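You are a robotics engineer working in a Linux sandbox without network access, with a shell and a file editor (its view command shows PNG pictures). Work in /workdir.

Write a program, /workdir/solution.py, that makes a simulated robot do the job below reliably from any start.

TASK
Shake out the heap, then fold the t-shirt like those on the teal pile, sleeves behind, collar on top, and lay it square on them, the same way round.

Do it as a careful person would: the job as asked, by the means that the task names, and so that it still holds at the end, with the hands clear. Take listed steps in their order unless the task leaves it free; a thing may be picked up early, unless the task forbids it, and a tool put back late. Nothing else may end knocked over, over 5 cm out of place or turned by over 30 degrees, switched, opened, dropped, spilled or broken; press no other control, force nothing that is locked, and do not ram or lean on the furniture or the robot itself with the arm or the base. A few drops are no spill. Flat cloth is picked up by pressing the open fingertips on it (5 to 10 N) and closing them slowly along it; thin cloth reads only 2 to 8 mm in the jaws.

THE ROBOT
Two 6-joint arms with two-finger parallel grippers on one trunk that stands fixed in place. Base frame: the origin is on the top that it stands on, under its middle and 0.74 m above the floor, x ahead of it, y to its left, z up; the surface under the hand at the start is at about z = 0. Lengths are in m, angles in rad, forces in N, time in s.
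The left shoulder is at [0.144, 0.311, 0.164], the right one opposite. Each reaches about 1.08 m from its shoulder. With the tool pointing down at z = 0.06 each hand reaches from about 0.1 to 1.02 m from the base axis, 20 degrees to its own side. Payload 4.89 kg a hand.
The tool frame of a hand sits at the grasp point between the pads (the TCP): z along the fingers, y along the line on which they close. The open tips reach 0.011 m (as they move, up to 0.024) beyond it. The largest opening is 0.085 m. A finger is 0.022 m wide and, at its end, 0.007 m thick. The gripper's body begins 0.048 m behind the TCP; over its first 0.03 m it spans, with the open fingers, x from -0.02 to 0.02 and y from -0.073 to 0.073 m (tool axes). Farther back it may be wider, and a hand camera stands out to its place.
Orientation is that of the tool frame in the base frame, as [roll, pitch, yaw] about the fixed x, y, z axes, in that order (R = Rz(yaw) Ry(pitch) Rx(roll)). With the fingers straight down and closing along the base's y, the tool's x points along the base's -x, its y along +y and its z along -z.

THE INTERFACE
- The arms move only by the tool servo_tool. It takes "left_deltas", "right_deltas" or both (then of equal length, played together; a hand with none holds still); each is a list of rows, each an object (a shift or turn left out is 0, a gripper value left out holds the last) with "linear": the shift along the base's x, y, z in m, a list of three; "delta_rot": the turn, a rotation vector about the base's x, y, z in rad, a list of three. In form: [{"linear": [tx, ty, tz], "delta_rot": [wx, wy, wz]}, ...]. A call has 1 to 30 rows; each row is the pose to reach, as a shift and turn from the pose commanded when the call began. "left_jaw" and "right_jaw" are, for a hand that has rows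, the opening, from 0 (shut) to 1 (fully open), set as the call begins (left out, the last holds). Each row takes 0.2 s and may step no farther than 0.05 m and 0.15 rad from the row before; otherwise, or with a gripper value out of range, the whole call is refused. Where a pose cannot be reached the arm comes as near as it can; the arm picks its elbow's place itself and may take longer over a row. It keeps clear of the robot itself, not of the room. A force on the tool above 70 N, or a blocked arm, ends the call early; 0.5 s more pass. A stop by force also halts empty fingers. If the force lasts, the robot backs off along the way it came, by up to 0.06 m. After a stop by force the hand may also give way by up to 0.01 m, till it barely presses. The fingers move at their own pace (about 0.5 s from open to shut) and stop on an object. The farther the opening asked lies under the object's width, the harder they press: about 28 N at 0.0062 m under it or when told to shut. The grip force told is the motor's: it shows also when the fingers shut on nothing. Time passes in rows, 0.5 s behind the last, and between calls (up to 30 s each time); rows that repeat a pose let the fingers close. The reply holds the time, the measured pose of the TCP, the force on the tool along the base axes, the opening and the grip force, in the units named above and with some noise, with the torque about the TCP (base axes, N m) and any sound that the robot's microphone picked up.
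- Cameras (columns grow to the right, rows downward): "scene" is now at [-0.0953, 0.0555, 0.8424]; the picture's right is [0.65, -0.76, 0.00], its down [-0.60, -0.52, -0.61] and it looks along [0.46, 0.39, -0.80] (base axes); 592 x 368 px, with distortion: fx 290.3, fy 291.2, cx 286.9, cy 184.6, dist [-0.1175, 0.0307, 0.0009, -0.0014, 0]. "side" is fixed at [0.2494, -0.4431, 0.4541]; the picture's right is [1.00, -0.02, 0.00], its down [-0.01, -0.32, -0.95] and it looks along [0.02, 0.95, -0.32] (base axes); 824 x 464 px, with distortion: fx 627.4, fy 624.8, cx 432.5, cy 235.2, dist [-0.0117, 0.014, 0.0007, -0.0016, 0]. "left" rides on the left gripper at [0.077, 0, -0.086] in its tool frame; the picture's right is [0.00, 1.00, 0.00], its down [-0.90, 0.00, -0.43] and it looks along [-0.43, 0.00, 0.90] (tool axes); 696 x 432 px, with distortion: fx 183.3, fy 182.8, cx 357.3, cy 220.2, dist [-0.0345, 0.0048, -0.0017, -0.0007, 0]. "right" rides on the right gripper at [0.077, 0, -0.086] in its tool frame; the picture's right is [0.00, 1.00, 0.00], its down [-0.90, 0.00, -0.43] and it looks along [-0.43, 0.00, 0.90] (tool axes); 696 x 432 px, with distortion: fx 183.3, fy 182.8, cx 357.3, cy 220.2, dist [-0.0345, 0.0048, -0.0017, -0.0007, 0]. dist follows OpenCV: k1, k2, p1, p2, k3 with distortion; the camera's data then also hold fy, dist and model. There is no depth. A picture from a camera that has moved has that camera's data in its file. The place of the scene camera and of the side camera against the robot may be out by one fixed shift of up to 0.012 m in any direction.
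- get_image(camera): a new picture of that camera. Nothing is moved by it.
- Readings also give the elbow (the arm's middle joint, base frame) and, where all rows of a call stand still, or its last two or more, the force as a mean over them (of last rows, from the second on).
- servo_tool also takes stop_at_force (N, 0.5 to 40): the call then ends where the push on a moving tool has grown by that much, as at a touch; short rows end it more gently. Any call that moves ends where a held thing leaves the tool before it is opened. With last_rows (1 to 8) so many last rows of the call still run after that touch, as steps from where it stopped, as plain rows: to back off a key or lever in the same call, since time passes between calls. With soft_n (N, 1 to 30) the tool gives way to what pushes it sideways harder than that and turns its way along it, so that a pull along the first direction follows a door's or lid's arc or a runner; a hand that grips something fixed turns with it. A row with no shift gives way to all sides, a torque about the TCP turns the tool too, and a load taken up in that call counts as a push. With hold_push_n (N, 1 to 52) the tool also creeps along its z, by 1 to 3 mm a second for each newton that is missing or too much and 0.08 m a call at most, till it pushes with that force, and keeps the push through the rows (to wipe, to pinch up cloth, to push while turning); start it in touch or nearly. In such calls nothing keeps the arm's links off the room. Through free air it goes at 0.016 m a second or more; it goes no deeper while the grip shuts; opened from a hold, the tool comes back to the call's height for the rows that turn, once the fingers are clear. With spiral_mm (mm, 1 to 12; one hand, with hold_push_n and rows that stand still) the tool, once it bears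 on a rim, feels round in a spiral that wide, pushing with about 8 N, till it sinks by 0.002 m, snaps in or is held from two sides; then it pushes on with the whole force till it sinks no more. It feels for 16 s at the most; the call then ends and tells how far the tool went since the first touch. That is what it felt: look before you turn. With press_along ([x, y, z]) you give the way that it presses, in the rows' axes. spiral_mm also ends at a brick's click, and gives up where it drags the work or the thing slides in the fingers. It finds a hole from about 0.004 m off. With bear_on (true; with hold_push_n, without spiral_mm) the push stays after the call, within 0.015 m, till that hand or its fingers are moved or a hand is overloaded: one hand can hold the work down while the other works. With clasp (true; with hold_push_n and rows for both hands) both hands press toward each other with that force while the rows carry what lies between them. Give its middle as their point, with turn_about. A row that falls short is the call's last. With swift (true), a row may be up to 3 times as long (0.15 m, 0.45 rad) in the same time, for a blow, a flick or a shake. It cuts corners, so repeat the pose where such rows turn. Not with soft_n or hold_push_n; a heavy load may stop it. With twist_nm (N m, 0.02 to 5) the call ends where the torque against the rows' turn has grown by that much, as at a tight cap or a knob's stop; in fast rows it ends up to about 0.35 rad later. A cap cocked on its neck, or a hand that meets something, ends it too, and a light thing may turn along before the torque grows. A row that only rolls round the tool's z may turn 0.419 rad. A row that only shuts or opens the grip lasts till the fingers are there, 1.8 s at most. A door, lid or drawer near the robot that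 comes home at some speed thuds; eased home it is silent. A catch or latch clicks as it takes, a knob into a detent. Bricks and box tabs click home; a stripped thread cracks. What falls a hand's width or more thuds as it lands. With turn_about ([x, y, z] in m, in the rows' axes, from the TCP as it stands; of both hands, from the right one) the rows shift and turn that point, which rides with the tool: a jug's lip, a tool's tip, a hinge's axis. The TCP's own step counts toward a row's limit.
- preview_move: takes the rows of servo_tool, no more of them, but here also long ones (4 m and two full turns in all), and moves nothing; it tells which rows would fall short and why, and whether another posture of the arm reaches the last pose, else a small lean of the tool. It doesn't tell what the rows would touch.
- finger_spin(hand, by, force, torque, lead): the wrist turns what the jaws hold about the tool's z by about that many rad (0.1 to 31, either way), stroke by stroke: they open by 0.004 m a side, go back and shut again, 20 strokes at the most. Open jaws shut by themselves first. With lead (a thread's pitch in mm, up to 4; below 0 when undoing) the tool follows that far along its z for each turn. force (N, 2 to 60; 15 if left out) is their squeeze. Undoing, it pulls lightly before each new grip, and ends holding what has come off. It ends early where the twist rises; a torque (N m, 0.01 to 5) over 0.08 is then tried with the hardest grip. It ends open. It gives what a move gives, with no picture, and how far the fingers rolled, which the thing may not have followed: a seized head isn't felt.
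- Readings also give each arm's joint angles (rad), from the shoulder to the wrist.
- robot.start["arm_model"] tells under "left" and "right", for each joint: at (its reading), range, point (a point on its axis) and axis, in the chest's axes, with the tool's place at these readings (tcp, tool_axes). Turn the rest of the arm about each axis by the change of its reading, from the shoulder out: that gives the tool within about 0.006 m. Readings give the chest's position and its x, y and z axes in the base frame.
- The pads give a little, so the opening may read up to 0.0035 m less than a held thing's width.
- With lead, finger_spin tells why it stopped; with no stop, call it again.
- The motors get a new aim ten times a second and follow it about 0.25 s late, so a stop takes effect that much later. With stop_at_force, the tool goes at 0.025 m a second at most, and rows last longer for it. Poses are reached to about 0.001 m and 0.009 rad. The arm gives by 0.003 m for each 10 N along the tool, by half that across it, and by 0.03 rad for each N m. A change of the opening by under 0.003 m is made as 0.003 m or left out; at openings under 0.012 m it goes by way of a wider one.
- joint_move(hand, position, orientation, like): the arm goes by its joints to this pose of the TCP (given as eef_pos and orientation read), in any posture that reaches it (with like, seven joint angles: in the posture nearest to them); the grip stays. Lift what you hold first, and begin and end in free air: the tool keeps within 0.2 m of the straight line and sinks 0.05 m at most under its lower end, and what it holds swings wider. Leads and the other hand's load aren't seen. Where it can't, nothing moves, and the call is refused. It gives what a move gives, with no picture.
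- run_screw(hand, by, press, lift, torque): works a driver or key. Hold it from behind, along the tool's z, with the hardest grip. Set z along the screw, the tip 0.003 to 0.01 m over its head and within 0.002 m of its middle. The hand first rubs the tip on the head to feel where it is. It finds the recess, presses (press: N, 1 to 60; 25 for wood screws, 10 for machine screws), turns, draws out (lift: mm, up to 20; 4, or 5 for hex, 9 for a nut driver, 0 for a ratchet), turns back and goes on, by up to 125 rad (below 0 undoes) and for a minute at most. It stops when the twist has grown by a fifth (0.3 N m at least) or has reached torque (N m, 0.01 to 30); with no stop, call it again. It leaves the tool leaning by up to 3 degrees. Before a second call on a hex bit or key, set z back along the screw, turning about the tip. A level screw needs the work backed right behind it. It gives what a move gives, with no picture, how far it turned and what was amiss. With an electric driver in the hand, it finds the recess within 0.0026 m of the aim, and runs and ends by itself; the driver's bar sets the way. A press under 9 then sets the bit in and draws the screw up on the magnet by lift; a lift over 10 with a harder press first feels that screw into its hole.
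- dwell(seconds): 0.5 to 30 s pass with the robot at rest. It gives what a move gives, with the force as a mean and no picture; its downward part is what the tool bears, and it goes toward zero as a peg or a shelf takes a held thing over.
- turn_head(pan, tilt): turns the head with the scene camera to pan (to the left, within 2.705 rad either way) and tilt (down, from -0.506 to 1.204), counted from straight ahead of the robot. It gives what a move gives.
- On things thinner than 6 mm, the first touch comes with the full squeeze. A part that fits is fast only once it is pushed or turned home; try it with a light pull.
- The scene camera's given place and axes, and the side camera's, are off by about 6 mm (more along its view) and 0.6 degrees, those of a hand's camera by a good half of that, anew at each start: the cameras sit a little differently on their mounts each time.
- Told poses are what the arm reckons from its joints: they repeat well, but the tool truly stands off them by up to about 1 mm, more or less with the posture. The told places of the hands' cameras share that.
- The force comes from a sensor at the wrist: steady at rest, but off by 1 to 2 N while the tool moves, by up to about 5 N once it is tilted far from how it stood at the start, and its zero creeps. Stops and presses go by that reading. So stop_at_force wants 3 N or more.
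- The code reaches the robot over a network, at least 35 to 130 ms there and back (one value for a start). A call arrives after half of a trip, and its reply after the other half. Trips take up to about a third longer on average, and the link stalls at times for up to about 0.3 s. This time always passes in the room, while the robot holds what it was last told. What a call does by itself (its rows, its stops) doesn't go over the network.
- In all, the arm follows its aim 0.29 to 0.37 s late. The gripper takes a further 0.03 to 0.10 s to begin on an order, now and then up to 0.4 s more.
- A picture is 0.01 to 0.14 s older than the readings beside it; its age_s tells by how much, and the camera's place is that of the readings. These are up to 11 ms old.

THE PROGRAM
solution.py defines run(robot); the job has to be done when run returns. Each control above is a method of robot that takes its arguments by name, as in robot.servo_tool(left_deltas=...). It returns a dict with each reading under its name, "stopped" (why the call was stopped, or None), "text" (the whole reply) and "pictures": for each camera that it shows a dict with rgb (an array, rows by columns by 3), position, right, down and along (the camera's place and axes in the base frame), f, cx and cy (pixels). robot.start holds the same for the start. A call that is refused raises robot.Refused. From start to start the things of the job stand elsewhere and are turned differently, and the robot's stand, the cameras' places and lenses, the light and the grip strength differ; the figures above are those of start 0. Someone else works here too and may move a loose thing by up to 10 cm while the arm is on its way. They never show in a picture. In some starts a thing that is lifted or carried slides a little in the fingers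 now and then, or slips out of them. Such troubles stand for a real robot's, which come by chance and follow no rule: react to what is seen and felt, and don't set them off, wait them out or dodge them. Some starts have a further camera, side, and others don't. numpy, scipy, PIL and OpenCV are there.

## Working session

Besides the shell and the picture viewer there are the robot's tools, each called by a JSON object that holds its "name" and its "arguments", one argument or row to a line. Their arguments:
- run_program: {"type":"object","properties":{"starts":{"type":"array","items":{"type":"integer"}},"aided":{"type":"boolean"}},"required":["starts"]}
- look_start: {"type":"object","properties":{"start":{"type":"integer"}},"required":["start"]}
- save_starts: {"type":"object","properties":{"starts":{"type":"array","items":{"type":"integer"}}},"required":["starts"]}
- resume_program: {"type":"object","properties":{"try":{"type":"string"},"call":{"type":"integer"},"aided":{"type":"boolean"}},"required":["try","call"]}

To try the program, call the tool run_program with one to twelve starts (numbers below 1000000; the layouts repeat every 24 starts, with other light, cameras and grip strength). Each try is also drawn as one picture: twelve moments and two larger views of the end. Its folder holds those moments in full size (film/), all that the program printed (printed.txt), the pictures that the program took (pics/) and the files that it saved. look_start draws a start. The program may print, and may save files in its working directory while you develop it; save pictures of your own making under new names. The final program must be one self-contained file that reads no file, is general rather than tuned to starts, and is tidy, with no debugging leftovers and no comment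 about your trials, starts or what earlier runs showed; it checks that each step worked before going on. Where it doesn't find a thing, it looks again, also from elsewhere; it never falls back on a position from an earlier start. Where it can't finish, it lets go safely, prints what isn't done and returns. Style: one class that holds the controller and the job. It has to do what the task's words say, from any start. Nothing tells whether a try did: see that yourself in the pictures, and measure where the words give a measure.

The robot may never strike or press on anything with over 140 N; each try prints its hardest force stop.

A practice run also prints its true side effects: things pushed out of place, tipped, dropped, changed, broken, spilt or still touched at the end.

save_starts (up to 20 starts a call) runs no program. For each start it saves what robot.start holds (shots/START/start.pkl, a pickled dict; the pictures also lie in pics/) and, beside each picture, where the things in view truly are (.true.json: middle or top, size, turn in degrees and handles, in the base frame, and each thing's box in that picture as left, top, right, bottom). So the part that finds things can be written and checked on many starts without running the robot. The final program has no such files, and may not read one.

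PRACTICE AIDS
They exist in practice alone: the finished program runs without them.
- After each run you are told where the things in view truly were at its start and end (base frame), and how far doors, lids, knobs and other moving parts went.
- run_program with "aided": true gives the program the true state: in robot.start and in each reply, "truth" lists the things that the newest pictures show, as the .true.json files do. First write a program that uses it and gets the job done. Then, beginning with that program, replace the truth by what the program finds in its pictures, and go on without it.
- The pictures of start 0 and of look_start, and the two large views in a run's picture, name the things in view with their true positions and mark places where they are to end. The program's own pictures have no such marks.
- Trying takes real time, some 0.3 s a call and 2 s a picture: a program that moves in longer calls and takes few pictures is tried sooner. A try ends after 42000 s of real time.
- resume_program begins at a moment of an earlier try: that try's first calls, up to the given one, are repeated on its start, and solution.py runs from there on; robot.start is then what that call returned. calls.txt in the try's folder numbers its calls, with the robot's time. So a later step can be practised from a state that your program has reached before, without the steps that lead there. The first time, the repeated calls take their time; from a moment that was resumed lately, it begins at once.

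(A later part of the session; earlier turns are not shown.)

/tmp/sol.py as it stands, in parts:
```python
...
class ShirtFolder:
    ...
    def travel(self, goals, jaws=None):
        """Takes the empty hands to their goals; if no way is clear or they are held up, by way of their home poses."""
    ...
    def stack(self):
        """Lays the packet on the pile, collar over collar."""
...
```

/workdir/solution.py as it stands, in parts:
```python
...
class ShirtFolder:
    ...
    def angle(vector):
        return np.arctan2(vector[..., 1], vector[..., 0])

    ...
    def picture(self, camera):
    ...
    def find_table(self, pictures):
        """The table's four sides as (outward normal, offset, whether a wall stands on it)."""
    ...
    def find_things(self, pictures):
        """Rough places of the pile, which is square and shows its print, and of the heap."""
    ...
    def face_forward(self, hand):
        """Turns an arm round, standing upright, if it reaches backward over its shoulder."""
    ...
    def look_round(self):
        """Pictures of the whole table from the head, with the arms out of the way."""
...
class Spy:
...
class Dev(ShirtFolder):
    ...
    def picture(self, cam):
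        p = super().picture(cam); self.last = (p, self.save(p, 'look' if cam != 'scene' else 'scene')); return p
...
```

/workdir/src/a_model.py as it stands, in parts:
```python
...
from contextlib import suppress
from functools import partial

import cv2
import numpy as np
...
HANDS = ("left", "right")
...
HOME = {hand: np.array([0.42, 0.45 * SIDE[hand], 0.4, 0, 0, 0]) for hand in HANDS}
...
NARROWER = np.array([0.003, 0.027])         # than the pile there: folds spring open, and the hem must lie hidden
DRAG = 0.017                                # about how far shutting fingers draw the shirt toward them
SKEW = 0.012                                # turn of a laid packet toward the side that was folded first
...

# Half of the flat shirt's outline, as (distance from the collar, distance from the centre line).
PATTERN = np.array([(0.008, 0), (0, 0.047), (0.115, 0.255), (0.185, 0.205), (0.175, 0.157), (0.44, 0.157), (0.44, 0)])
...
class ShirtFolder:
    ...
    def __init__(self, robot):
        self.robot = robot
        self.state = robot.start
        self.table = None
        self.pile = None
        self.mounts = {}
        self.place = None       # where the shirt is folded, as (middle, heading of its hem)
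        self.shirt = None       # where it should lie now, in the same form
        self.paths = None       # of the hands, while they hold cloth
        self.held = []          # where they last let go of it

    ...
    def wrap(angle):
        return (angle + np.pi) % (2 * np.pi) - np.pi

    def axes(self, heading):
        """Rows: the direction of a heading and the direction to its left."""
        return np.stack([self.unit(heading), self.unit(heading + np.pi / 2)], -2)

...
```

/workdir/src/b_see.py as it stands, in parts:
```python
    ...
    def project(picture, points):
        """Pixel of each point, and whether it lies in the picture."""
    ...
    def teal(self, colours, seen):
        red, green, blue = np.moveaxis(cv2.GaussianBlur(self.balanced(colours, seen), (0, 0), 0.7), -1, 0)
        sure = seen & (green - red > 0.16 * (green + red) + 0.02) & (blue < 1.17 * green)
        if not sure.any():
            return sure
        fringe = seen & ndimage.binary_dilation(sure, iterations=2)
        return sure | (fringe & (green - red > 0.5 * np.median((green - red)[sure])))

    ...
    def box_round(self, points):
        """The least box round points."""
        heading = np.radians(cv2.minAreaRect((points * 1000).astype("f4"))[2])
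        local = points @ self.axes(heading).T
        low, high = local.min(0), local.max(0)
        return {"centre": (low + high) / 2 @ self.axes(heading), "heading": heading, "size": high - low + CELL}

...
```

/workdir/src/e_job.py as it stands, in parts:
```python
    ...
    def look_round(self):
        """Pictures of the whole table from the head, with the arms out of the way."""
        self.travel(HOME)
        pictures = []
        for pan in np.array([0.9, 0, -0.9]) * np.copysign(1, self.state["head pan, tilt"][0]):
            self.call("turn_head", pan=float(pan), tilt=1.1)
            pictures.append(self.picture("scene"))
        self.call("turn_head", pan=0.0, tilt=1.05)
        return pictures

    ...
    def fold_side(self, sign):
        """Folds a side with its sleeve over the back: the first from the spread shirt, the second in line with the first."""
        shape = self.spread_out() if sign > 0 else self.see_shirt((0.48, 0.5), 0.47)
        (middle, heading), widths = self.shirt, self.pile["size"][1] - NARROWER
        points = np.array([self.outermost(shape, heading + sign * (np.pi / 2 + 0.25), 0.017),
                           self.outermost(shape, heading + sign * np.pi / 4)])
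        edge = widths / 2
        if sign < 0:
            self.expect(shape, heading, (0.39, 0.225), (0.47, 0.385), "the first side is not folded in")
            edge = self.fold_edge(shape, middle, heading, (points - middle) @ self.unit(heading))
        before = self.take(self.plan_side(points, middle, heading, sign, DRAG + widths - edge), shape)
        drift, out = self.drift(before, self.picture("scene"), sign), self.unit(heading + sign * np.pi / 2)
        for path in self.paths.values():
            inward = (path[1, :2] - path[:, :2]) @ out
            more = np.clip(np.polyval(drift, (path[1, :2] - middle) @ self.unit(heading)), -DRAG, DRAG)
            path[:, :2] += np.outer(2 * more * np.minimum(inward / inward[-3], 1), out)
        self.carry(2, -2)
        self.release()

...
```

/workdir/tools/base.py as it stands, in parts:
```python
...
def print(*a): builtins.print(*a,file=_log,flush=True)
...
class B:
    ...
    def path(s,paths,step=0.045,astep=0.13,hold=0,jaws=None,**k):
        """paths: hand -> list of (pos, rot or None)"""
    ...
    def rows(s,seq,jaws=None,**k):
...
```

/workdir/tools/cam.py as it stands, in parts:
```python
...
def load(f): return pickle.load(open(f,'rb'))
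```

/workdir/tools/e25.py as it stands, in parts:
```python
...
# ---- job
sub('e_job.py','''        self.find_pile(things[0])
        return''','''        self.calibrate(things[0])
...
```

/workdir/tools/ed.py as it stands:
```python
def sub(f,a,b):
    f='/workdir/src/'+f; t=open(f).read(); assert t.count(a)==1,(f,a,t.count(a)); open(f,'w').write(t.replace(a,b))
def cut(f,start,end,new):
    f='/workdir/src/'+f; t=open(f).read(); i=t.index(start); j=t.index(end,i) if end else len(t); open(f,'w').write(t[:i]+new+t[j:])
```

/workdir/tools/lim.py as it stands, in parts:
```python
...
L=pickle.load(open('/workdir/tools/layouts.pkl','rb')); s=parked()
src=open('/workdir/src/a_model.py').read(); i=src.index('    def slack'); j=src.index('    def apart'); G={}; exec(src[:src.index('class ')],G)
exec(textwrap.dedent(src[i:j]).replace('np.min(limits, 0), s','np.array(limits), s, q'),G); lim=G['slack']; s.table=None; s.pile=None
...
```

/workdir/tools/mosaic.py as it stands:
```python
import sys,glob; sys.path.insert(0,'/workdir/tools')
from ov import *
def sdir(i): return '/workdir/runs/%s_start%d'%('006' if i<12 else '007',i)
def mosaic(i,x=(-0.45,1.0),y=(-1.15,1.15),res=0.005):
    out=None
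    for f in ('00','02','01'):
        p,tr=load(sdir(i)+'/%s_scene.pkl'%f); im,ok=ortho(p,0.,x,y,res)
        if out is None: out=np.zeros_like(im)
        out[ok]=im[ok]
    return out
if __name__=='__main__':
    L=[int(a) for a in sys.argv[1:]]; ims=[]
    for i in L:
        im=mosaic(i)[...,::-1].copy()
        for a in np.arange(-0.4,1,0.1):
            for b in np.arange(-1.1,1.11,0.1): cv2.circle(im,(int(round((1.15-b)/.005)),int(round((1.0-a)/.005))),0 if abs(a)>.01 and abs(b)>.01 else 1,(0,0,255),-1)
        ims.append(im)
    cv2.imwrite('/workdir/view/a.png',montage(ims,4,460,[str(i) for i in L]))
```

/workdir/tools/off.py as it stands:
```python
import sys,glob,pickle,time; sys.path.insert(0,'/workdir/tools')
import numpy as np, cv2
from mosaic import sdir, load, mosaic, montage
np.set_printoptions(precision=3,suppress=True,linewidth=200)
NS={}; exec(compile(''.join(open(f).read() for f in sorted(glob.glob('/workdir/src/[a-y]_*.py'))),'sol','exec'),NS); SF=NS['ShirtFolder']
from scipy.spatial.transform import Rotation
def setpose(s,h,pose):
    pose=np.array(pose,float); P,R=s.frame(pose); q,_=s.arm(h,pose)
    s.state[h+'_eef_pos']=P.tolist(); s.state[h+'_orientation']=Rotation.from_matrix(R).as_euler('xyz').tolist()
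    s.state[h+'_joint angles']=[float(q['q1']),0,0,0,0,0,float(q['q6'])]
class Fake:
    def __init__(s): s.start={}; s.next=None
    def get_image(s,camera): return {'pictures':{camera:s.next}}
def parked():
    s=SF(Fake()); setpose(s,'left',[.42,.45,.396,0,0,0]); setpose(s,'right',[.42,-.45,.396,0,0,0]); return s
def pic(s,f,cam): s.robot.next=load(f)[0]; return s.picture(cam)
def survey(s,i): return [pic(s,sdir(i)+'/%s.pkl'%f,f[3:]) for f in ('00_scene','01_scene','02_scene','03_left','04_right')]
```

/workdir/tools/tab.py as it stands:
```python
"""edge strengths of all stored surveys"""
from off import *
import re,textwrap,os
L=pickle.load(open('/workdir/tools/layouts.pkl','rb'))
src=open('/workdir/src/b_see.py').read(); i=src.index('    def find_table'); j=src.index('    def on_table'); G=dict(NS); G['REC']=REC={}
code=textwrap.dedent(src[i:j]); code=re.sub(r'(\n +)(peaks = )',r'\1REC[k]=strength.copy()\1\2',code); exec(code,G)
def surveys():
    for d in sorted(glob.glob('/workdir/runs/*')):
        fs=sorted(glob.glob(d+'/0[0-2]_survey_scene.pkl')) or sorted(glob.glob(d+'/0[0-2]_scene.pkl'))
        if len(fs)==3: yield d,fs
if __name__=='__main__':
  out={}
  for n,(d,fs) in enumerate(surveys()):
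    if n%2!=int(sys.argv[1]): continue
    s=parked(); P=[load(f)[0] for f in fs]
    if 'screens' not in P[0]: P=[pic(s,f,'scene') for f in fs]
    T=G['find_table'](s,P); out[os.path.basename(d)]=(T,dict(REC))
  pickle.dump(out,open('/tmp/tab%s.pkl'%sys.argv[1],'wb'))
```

View /workdir/view/a.png

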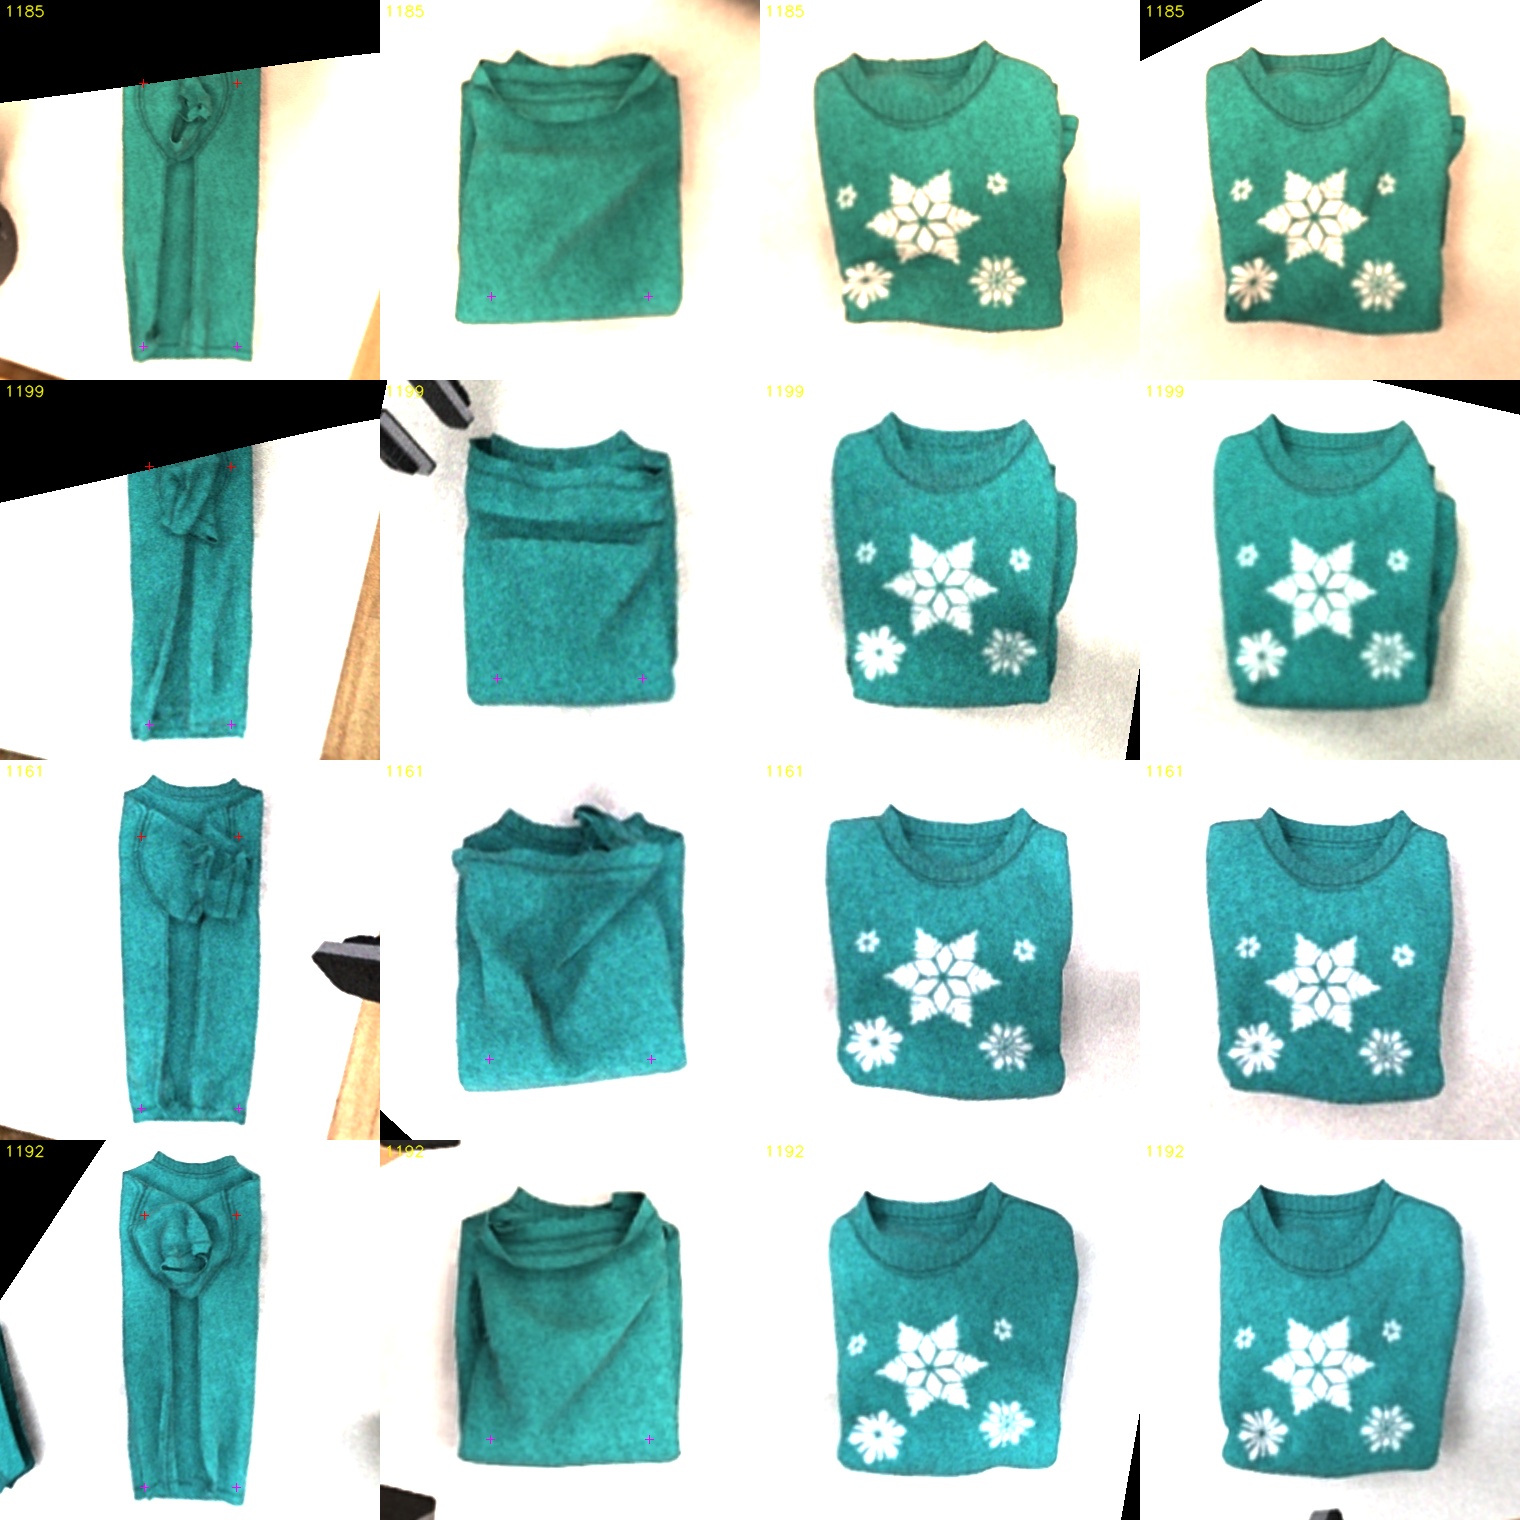

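```bash
cd /workdir && tools/py tools/al.py 041,042,043 2>&1 | grep -v Warn
```

```text
041_1152 reach 224 229  strip  88  88 packet 174 final  87 101 = 189 off   1
041_1153 reach 227 208  strip  92  79 packet 171 final  90  84 = 174 off  -3
041_1155 reach 208 195  strip  98  83 packet 181 final  94 104 = 198 off  -7
041_1156 reach 202 165  strip  88  93 packet 179 final  93  91 = 184 off   8
041_1158 reach 235 195  strip  93  85 packet 171 final  89 108 = 197 off  -6
041_1160 reach 197 238  strip  90  86 packet 179 final  98  99 = 197 off  -6
041_1161 reach 181 238  strip  86  94 packet 182 final  98  94 = 192 off  -1
041_1162 reach 237 221  strip  86  98 packet 181 final  76 114 = 190 off  18
041_1166 reach 232 194  strip  91  94 packet 186 final  93  99 = 192 off   1
041_1169 reach 222 234  strip  95  84 packet 178 final  91  99 = 190 off  -4
041_1171 reach 182 227  strip  91  90 packet 179 final  85 117 = 202 off   4
041_1172 reach 206 237  strip  94  84 packet 178 final  89 100 = 189 off  -4
042_1154 reach 240 187  strip  88  82 packet 170 final  85 104 = 189 off   0
042_1157 reach 210 171  strip  98  79 packet 179 final  91  97 = 189 off  12
042_1159 reach 208 237  strip  86  95 packet 179 final  86 109 = 195 off   6
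042_1163 reach 237 237  strip  95  84 packet 176 final  90 108 = 198 off  13
042_1164 reach 229 238  strip  94  90 packet 182 final  93  93 = 186 off  -1
042_1165 reach 240 224  strip  89  95 packet 181 final  81 114 = 195 off  14
042_1168 reach 246 227  strip  90  88 packet 179 final  85  97 = 182 off  11
042_1170 reach 229 190  strip  87  84 packet 170 final  84 105 = 189 off  10
042_1173 reach 203 195  strip  87  82 packet 168 final  78 104 = 182 off  17
042_1174 reach 242 245  strip  84  90 packet 174 final  80  95 = 174 off  11
042_1175 reach 245 235  strip  87  74 packet 162 final  94  85 = 179 off  -0
043_1179 reach 242 226  strip  86  95 packet 176 final  88 101 = 189 off  -0
043_1182 reach 224 243  strip  89  90 packet 176 final  83  99 = 182 off   1
043_1183 reach 237 240  strip  82  86 packet 165 final  83 101 = 184 off  14
043_1185 reach 238 219  strip  79  94 packet 173 final  81 126 = 206 off  26
043_1189 reach 227 229  strip  96  80 packet 176 final  90 102 = 192 off   3
043_1190 reach 237 211  strip  91  86 packet 174 final  88 105 = 194 off   7
043_1191 reach 226 235  strip  90  88 packet 176 final  80 104 = 184 off  20
043_1192 reach 222 216  strip  82  95 packet 179 final  75 120 = 195 off  20
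043_1195 reach 242 232  strip  84  89 packet 170 final  81  98 = 179 off  14
043_1197 reach 243 243  strip  87  90 packet 176 final  84  96 = 181 off   6
043_1199 reach 211 230  strip  96  61 packet 166 final  86 106 = 192 off   6
[224.424 220.376  89.388  86.988 175.482  86.79  102.386 189.176   6.198] [17.429 21.224  4.535  7.177  5.387  5.777  8.81   7.353  8.43 ]
[[ 1.    0.13 -0.26  0.06 -0.32 -0.37 -0.01 -0.3   0.26]
 [ 0.13  1.   -0.2   0.09 -0.03 -0.1  -0.02 -0.11 -0.03]
 [-0.26 -0.2   1.   -0.54  0.23  0.53 -0.23  0.14 -0.5 ]
 [ 0.06  0.09 -0.54  1.    0.61 -0.24  0.29  0.15  0.25]
 [-0.32 -0.03  0.23  0.61  1.    0.22  0.14  0.34 -0.11]
 [-0.37 -0.1   0.53 -0.24  0.22  1.   -0.56  0.12 -0.75]
 [-0.01 -0.02 -0.23  0.29  0.14 -0.56  1.    0.76  0.51]
 [-0.3  -0.11  0.14  0.15  0.34  0.12  0.76  1.    0.02]
 [ 0.26 -0.03 -0.5   0.25 -0.11 -0.75  0.51  0.02  1.  ]]
```

```bash
cd /workdir && cat > tools/neat.py <<'E'
"""neat.py runs: measures of the last top view"""
from off import *
import os
from scipy import ndimage
s=parked(); W=340; R=0.17; rows=[]
for run in sys.argv[1].split(','):
  for d in sorted(glob.glob('/workdir/runs/'+run+'*')):
    fs=sorted(glob.glob(d+'/[0-9][0-9]_check_look.pkl'))
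    if not fs: continue
    p=load(fs[-1])[0]; P=p['pile']; ax=s.axes(P['heading']); t=np.linspace(R,-R,W)
    loc=np.stack(np.meshgrid(t,t,indexing='ij'),-1); pts=np.concatenate([P['centre']+loc@ax,np.full((W,W,1),P["top"]+0.018)],-1)
    u,v,ins=s.project(p,pts); col=cv2.remap(p['rgb'].astype('f4'),u.astype('f4'),v.astype('f4'),cv2.INTER_CUBIC)
    m=s.teal(col,ins); lb,n=ndimage.label(m); m=ndimage.binary_fill_holes(lb==np.bincount(lb[lb>0]).argmax()); q=loc[m]
    tips=[q[np.where((sg*q[:,1]>0.025)&(sg*q[:,1]<0.075),q[:,0],-1).argmax()] for sg in (1,-1)]
    box=s.box_round(q); ang=np.degrees(s.wrap(4*box['heading'])/4); size=np.sort(box['size'])-0.002
    mid=lambda a,b:np.percentile(q[(q[:,0]>a)&(q[:,0]<b),1],(0,100))
    up,lo=mid(0.03,0.08),mid(-0.09,-0.04)
    r=np.r_[1000*size,ang,100*m.sum()*(2*R/(W-1))**2/size.prod(),1000*box['centre'],1000*(np.mean(tips,0)[1]-box['centre'][1]),1000*up.mean(),1000*np.ptp(up),1000*lo.mean(),1000*np.ptp(lo)]
    print(os.path.basename(d),'size %.0f %.0f ang %4.1f fill %.0f centre %3.0f %3.0f collar %3.0f  upper %3.0f w %.0f lower %3.0f w %.0f'%tuple(r)); rows.append(r)
print(np.mean(rows,0)); print(np.std(rows,0))
E
tools/py tools/neat.py 041,042,043 2>&1 | grep -v Warn
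```

```text
041_start1152 size 191 234 ang -0.4 fill 88 centre   5  -5 collar   1  upper  -6 w 191 lower   1 w 181
041_start1153 size 177 234 ang  0.0 fill 92 centre  -3   1 collar -11  upper  -1 w 175 lower  -1 w 174
041_start1155 size 207 238 ang -0.6 fill 83 centre   3  -4 collar   2  upper  -5 w 207 lower   2 w 176
041_start1156 size 183 236 ang  0.0 fill 90 centre   1   8 collar  -6  upper   8 w 183 lower   8 w 173
041_start1158 size 203 237 ang  0.0 fill 82 centre   2 -13 collar  18  upper -13 w 203 lower  -1 w 176
041_start1160 size 195 228 ang  1.1 fill 89 centre   4  -0 collar   0  upper   1 w 195 lower  -1 w 177
041_start1161 size 194 231 ang  0.0 fill 89 centre  -5   1 collar  -6  upper   1 w 194 lower  -0 w 176
041_start1162 size 192 225 ang  0.6 fill 86 centre  -6  -1 collar  10  upper  -1 w 192 lower  -4 w 177
041_start1166 size 195 225 ang  1.1 fill 91 centre  -9  -3 collar   0  upper  -2 w 194 lower  -2 w 188
041_start1169 size 192 235 ang  0.0 fill 90 centre   6  -2 collar   3  upper  -2 w 192 lower   1 w 177
041_start1171 size 198 228 ang  0.0 fill 86 centre   1  -3 collar  12  upper  -3 w 198 lower   3 w 176
041_start1172 size 185 233 ang -1.7 fill 89 centre   1  -3 collar   1  upper  -5 w 185 lower   1 w 178
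042_start1154 size 197 234 ang  2.2 fill 86 centre   4  -6 collar  20  upper  -4 w 198 lower   2 w 174
042_start1157 size 184 235 ang  1.7 fill 90 centre   4   2 collar  -5  upper   2 w 181 lower  -1 w 185
042_start1159 size 195 233 ang  0.0 fill 89 centre   7  -6 collar   8  upper  -6 w 195 lower  -1 w 183
042_start1163 size 196 237 ang  4.9 fill 88 centre   2  -8 collar  10  upper  -3 w 198 lower  -5 w 178
042_start1164 size 187 235 ang  1.4 fill 91 centre  -6  -2 collar   2  upper  -1 w 187 lower  -6 w 181
042_start1165 size 194 233 ang  0.0 fill 87 centre  -3  -3 collar  16  upper  -3 w 194 lower   1 w 177
042_start1168 size 186 238 ang  0.0 fill 90 centre  -1  -3 collar  -2  upper  -3 w 186 lower  -1 w 177
042_start1170 size 189 232 ang  4.0 fill 88 centre   2  -4 collar  15  upper  -1 w 190 lower  -1 w 176
042_start1173 size 183 229 ang  0.0 fill 90 centre   6  -5 collar   7  upper  -5 w 183 lower  -1 w 169
042_start1174 size 178 230 ang  0.0 fill 92 centre   2  -1 collar   2  upper  -2 w 174 lower  -1 w 178
042_start1175 size 182 232 ang -2.3 fill 87 centre   6   5 collar -11  upper   4 w 181 lower  -1 w 161
043_start1179 size 189 237 ang -0.4 fill 87 centre  -1  -7 collar   7  upper  -7 w 190 lower  -2 w 177
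043_start1182 size 184 231 ang -1.1 fill 89 centre  -1  -6 collar  10  upper  -7 w 184 lower  -3 w 181
043_start1183 size 184 225 ang  2.4 fill 90 centre   2   1 collar  10  upper   3 w 184 lower   3 w 169
043_start1185 size 203 232 ang  3.6 fill 81 centre   1  -7 collar  20  upper  -4 w 204 lower  -1 w 174
043_start1189 size 195 231 ang  2.9 fill 88 centre   2  -5 collar   6  upper  -3 w 194 lower  -2 w 177
043_start1190 size 194 241 ang  1.4 fill 89 centre   1  -2 collar   8  upper  -1 w 195 lower   3 w 179
043_start1191 size 185 236 ang -0.6 fill 89 centre   4  -2 collar  -1  upper  -3 w 184 lower  -1 w 174
043_start1192 size 192 233 ang  0.0 fill 89 centre   1  -9 collar  16  upper  -9 w 192 lower  -3 w 180
043_start1195 size 184 232 ang  1.2 fill 89 centre  -2  -5 collar   5  upper  -4 w 184 lower  -3 w 176
043_start1197 size 183 224 ang  1.9 fill 89 centre  -7  -2 collar   4  upper  -1 w 183 lower  -1 w 171
043_start1199 size 192 231 ang  0.0 fill 85 centre   7  -4 collar  -1  upper  -4 w 191 lower  -1 w 167
[190.036 232.369   0.685  88.216   0.874  -3.099   5.046  -2.552 189.587  -0.487 175.9  ]
[7.03  4.06  1.538 2.496 3.897 3.814 7.927 3.635 7.659 2.388 4.773]
```

```bash
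cd /workdir && cat > tools/e1.py <<'E'
from ed import *
sub('a_model.py','from functools import partial\n','from functools import partial\nfrom itertools import cycle\n')
sub('a_model.py','''# Half of the flat shirt's outline''','''# Ways to look round, as (share of the distance between the hands' home poses, pans of the head).
LOOKOUTS = ((1.0, (0.9, 0, -0.9)), (0.45, (1.3, 0.45, -0.45, -1.3)))

# Half of the flat shirt's outline''')
sub('a_model.py','''        self.mounts = {}
''','''        self.mounts = {}
        self.lookouts = cycle(LOOKOUTS)
''')
sub('a_model.py','''DRAG = 0.017 ''','''OFF_CENTRE = 0.003                          # both side folds lie toward the first, as the second opens more
DRAG = 0.017 ''')
sub('e_job.py','''with the arms out of the way."""
        self.travel(HOME)
        pictures = []
        for pan in np.array([0.9, 0, -0.9]) *''','''with the arms out of the way; a second look is from other poses."""
        (share, pans), pictures = next(self.lookouts), []
        self.travel({hand: HOME[hand] * [1, share, 1, 1, 1, 1] for hand in HANDS})
        for pan in np.array(pans) *''')
sub('e_job.py','edge = widths / 2\n','edge = widths / 2 + OFF_CENTRE\n')
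E
tools/py tools/e1.py; cat tools/mock.py; cat tools/res.py
```

```text
"""kinematic mock: no cloth physics; the shirt's outline is scripted by stage"""
from off import *
import os
src=''.join(open(f).read() for f in sorted(glob.glob('/workdir/src/*.py'))); G={}; exec(compile(src,'solution','exec'),G); open('/tmp/sol.py','w').write(src)
L=pickle.load(open('/workdir/tools/layouts.pkl','rb'))
class Mock:
    class Refused(Exception): pass
    def __init__(m,i):
        m.i=i; m.start=pickle.load(open('/workdir/shots/%d/start.pkl'%i,'rb')); m.s=s=SF(m); s.state=dict(m.start); s.table=L[i]['table']; s.pile=L[i]['pile']; m.worst={}; m.n=0; m.rel=[]; rg=np.random.default_rng(i); m.err={h:rg.normal(size=6)*[.0035,.0035,.005,.006,.006,.006] for h in ('left','right')}; G['log']('TRUE',{k:1000*v for k,v in m.err.items()},L[i]['pile']['centre'],L[i]['pile']['heading'])
        c=L[i]['cuffs']; a=s.angle(c[1]-c[0]); m.poly=c.mean(0)+np.array([(-.125,.012),(-.08,-.05),(-.04,-.09),(.04,-.09),(.085,-.04),(.126,0),(.085,.04),(.04,.09),(-.04,.09),(-.07,.05)])@s.axes(a); m.print=None
    def reply(m): return dict(m.s.state,stopped=None)
    def turn_head(m,pan,tilt): m.s.state['head pan, tilt']=[pan,tilt]; m.s.state['t']+=1.3; return m.reply()
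    def dwell(m,seconds): m.s.state['t']+=seconds; return m.reply()
    def servo_tool(m,**k):
        s=m.s; P={}; n=0
        for h in ('left','right'):
            rows=k.get(h+'_deltas')
            if rows is None: continue
            assert 0<len(rows)<=30 and n in(0,len(rows)); n=len(rows)
            p0,R0=s.frame(s.pose(h)); pl,Rl=p0,R0; P[h]=[]; f=3 if k.get('swift') else 1
            for r in rows:
                p=p0+r.get('linear',[0,0,0]); R=Rotation.from_rotvec(r.get('delta_rot',[0,0,0])).as_matrix()@R0
                assert np.linalg.norm(p-pl)<=0.05*f and Rotation.from_matrix(R@Rl.T).magnitude()<=0.15*f,(p-pl,Rotation.from_matrix(R@Rl.T).magnitude())
                pl,Rl=p,R; s.state[h+'_eef_pos']=p.tolist(); s.state[h+'_orientation']=Rotation.from_matrix(R).as_euler('xyz').tolist(); q=s.pose(h); setpose(s,h,q); P[h].append(q)
            if h+'_jaw' in k:
                was=s.state[h+'_grip_width']; s.state[h+'_grip_width']=max(0.085*k[h+'_jaw'],0.004)
                if was<0.005 and k[h+'_jaw']>0: m.rel.append(P[h][0][:2])
                if k[h+'_jaw']==0: m.got=np.array([s.pose(x)[:2] for x in ('left','right')])
        sp={}
        for h in ('left','right'):
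            sl,sp[h]=s.slack(h,np.array(P.get(h,[s.pose(h)]*n))); key=(m.job.step,'free' if k.get('swift') else 'work'); m.worst[key]=min(m.worst.get(key,1),sl.min())
            if sl.min()<-0.008: G['log']('NEG',h,np.round(sl,3),P.get(h,[0]*n)[sl.argmin()])
        ap=s.apart(sp['left'],sp['right']); m.worst[key]=min(m.worst[key],ap.min())
        if ap.min()<-0.008: G['log']('NEG apart',np.round(ap,3))
        if m.job.paths: m.job.lastpaths=m.job.paths
        span=np.linalg.norm((s.pose('left')-s.pose('right'))[:2]); pull=3*(span>(0.39 if m.n==0 else 0.125 if m.n==6 else 0.235))*s.unit(s.angle(s.pose('left')-s.pose('right')))
        s.state['left_ft_force']=np.r_[-pull,0].round(1).tolist(); s.state['right_ft_force']=np.r_[pull,0].round(1).tolist()
        if m.rel: m.released(np.array(m.rel)); m.rel=[]
        s.state['t']=round(s.state['t']+0.2*n+0.6+(0.6 if 'hold_push_n' in k else 0),1); return m.reply()
    def released(m,p):
        s=m.s; m.n+=1; c=p.mean(0); a=s.angle(p[0]-p[-1])-np.pi/2; sym=lambda h:np.vstack([h,np.array(h)[::-1]*[1,-1]])
        if m.n==1: a=m.job.shirt[1]+np.pi
        if m.n==1: m.poly=c+sym([(-.31,.157),(-.07,.157),(-.05,.22),(.015,.25)])@s.axes(a); m.print=c-0.05*s.unit(a)
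        if m.n==2: a=a+np.pi*(np.cos(a-m.job.place[1])<0); m.c,m.a=c-0.16*s.unit(a),a; m.half=np.array([(0.22,0.157),(-0.04,0.157),(-0.03,0.215),(-0.11,0.26),(-0.21,0.058),(-0.22,0.05),(-0.212,0)]); m.poly=m.c+sym(m.half)@s.axes(a); m.print=None
        strip=np.array([(.22,.08),(-.2,.08),(-.21,.058),(-.22,.05),(-.212,0)])
        if m.n==3:
            sg=np.sign((m.got.mean(0)-m.c)@s.axes(m.a)[1]); m.poly=m.c+np.vstack([strip,m.half[::-1]*[1,-1]])*[1,sg]@s.axes(m.a)
        if m.n==4: m.poly=m.c+sym(strip)@s.axes(m.a)
        if m.n==5:
            sg=np.sign((c-m.c)@s.unit(m.a)); m.poly=m.c+sym([(.245,0),(.25,.05),(.225,.085),(.025,.085)])@s.axes(m.a)*sg; m.print=m.c+0.1*s.unit(m.a)*sg
        if m.n==6: m.poly=None
        if m.n>=7:
            P=m.job.lastpaths; a=s.angle((P['left'][-3]+P['right'][-3]-P['left'][-7]-P['right'][-7])[:2]); m.poly=c+sym([(-.4,.11),(-.1,.12),(-.05,.15),(.025,.08)])@s.axes(a); m.print=None
    def get_image(m,camera):
        s=m.s
        if camera in('scene','side'):
            k=int(round(s.state['head pan, tilt'][0]/0.9))+1; return {'pictures':{camera:load(sdir(m.i)+'/%02d_scene.pkl'%k)[0]}}
        l=s.lens(camera); P,R=s.frame(s.pose(camera)); p=dict(l,position=P+R@l['position'],**{k:R@l[k] for k in('right','down','along')})
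        im=np.full(l['rgb'].shape,150,'u1'); told=p; p=s.remount(p,m.err[camera])
        def draw(poly,z,col):
            poly=np.vstack([np.linspace(a,b,12) for a,b in zip(poly,np.roll(poly,-1,0))]); u,v,ok=s.project(p,np.c_[poly,np.full(len(poly),z)])
            if ok.sum()>2: cv2.fillPoly(im,[np.round(np.c_[u,v][ok]*16).astype('i4')],col,cv2.LINE_AA,4)
        star=np.array([(0.045 if k%2 else 0.025)*s.unit(k*np.pi/6) for k in range(12)])
        if m.poly is not None: draw(m.poly,0.004,(45,110,100))
        if m.poly is not None and m.print is not None: draw(m.print+star,0.004,(160,160,160))
        q=s.pile; draw(q['centre']+q['size']/2*np.array([(1,1),(1,-1),(-1,-1),(-1,1)])@s.axes(q['heading']),0.038,(45,110,100)); [draw(q['centre']+(o+k*star)@s.axes(q['heading']),0.038,(160,160,160)) for o,k in (((-.03,0),1),((-.085,.05),.5),((-.085,-.05),.5),((-.01,.06),.25),((-.01,-.06),.25))]
        told['rgb']=im; return {'pictures':{camera:told}}
if __name__=='__main__':
    for i in map(int,sys.argv[1:]):
        d='/tmp/mock_start%d'%i; os.system('rm -rf %s; mkdir %s'%(d,d)); os.chdir(d); G['_log']=None; G['variant'](i); G['LIMIT'].clear(); t=time.time()
        m=Mock(i); m.job=G['Dev'](m); m.job.extra=False; m.job.do_job()
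        print(i,'t',m.s.state['t'],'cpu %.0f'%(time.time()-t),'released',m.n,{k:round(float(v),3) for k,v in m.worst.items() if v<-0.002},flush=True)
import glob, re
def restore(robot, d):
    LIMIT.clear(); spy = Spy(robot)
    spy.start = dict(robot.dwell(seconds=0.5), pictures={h: robot.get_image(camera=h)['pictures'][h] for h in HANDS})
    s = Dev(spy); s.extra = False; d = '/workdir/runs/' + d; ld = lambda f: pickle.load(open(f, 'rb'))[0]
    st = [f for f in sorted(glob.glob(d + '/state_*.st')) if int(f[-6:-3]) <= s.state['t']]
    if st: s.__dict__.update(pickle.load(open(st[-1], 'rb'))); return s
    s.table = s.find_table([ld(f) for f in sorted(glob.glob(d + '/0[0-2]_survey_scene.pkl'))])
    line = [l for l in open(d + '/log.txt') if l.startswith('MOUNTS')][-1]
    s.mounts = {h: np.array(eval(x)) / 1000 for h, x in zip(HANDS, re.findall(r'array\((\[[^\]]+\])\)', line))}
    first = ld(d + '/05_survey_look.pkl'); hand = min(HANDS, key=lambda h: abs(spy.start['pictures'][h]['f'] - first['f']) + 0.0001 * (h != FIRST))
    s.pile = dict(ld(sorted(glob.glob(d + '/*_look.pkl'))[-1])['pile'], picture=s.remount(first, s.mounts[hand]))
    return s
FIRST = 'right'
```

```bash
cd /workdir && cat tools/sv.py; cat tools/tab9.py | head -50; cat tools/things.py | head -30; cat src/*.py > solution.py; cat >> solution.py <<'E'

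def run(robot):
    s = Dev(Spy(robot)); s.step = 'survey'
    for hand in HANDS: s.face_forward(hand)
    for k in range(2):
        pictures = s.look_round(); s.table = s.find_table(pictures)
        things = s.find_things(pictures + [s.picture(hand) for hand in HANDS])
        print('TABLE', '%.1f' % np.degrees(s.angle(s.table[0][0])), [(round(float(o), 3), w) for n, o, w in s.table], 'THINGS', things)
E
```

```text
from off import *
d=sys.argv[1]; fs=sorted(glob.glob(d+'/0[0-4]_*.pkl')); P=[load(f)[0] for f in fs]; s=parked()
s.table=s.find_table(P[:3]); print(s.table); print(s.find_things(P))
ims=[]
for p in P:
    ims.append(cv2.resize(p['rgb'][...,::-1],(592,368)))
for p in P:
    g,c,seen=s.plan_view(p,(0.3,0),1.1,0.03,0.005); t=s.teal(c,seen); im=c[...,::-1].copy(); im[~seen]*=0.4; im[t]=(0,0,255); im[abs(s.on_table(g))<0.004]=(0,255,255); ims.append(cv2.copyMakeBorder(cv2.resize(im[::-1,::-1].astype('u1'),(368,368)),0,0,0,224,0))
cv2.imwrite('/workdir/view/a.png',montage(ims,3,592,['']*len(ims)))
from off import *
R={**pickle.load(open('/tmp/tab0.pkl','rb')),**pickle.load(open('/tmp/tab1.pkl','rb'))}; x=0.005*np.arange(-400,400); tr=[];fa=[]
for d,(T,S) in R.items():
    for k,(n,o,w) in enumerate(T):
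        st=S[k]*(x>max(NS['ON_TABLE']@n)); i=st*(x<o-0.035)
        if o<0.94: tr.append((round(float(st[abs(x-o)<0.003].max()/st.max()),3),d,round(float(o),3))); fa.append((round(float(i.max()/max(0.095,0.3*st.max())),2),d,round(float(x[i.argmax()]),3),round(float(st.max()),2)))
print(sorted(tr)[:8]); print(sorted(fa)[::-1][:12])
from tab import *
rows=[]
for n,(d,fs) in enumerate(surveys()):
    if n%2!=int(sys.argv[1]): continue
    hs=sorted(glob.glob(d+'/0[34]_*.pkl')); s=parked(); l=int(d.split('start')[1])%24; P=[load(f)[0] for f in fs+hs]
    if len(hs)<2: continue
    if 'screens' not in P[0]: P=[pic(s,f,c) for f,c in zip(fs+hs,['scene']*3+['left','right'])]
    s.table=s.find_table(P[:3]); rec=[]; b=s.box_round
    def br(p): r=b(p); rec.append((len(p)*.005**2,r)); return r
    s.box_round=br; G2=dict(NS); src2=textwrap.dedent(src[src.index('    def find_things'):src.index('    def measure_pile')]).replace('[centre for _, centre in found]','found'); exec(src2,G2)
    F=G2['find_things'](s,P)
    if len(F)!=2: print(d,F)
    if len(F)>1: rows.append((round(F[0][0]-F[1][0],2),round(F[0][0],2),round(F[1][0],2),os.path.basename(d),l,round(np.linalg.norm(F[0][1]-L[l]['pile']['centre']),3),round(np.linalg.norm(F[1][1]-L[l]['cuffs'].mean(0)),3),round(min(a for a,_ in rec),4)))
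f=lambda r:[float(x) if not isinstance(x,str) else x for x in r]
for k,sg in ((0,1),(5,-1),(6,-1),(7,1)):
    for r in sorted(rows,key=lambda r:sg*r[k])[:3]: print(k,f(r))
```

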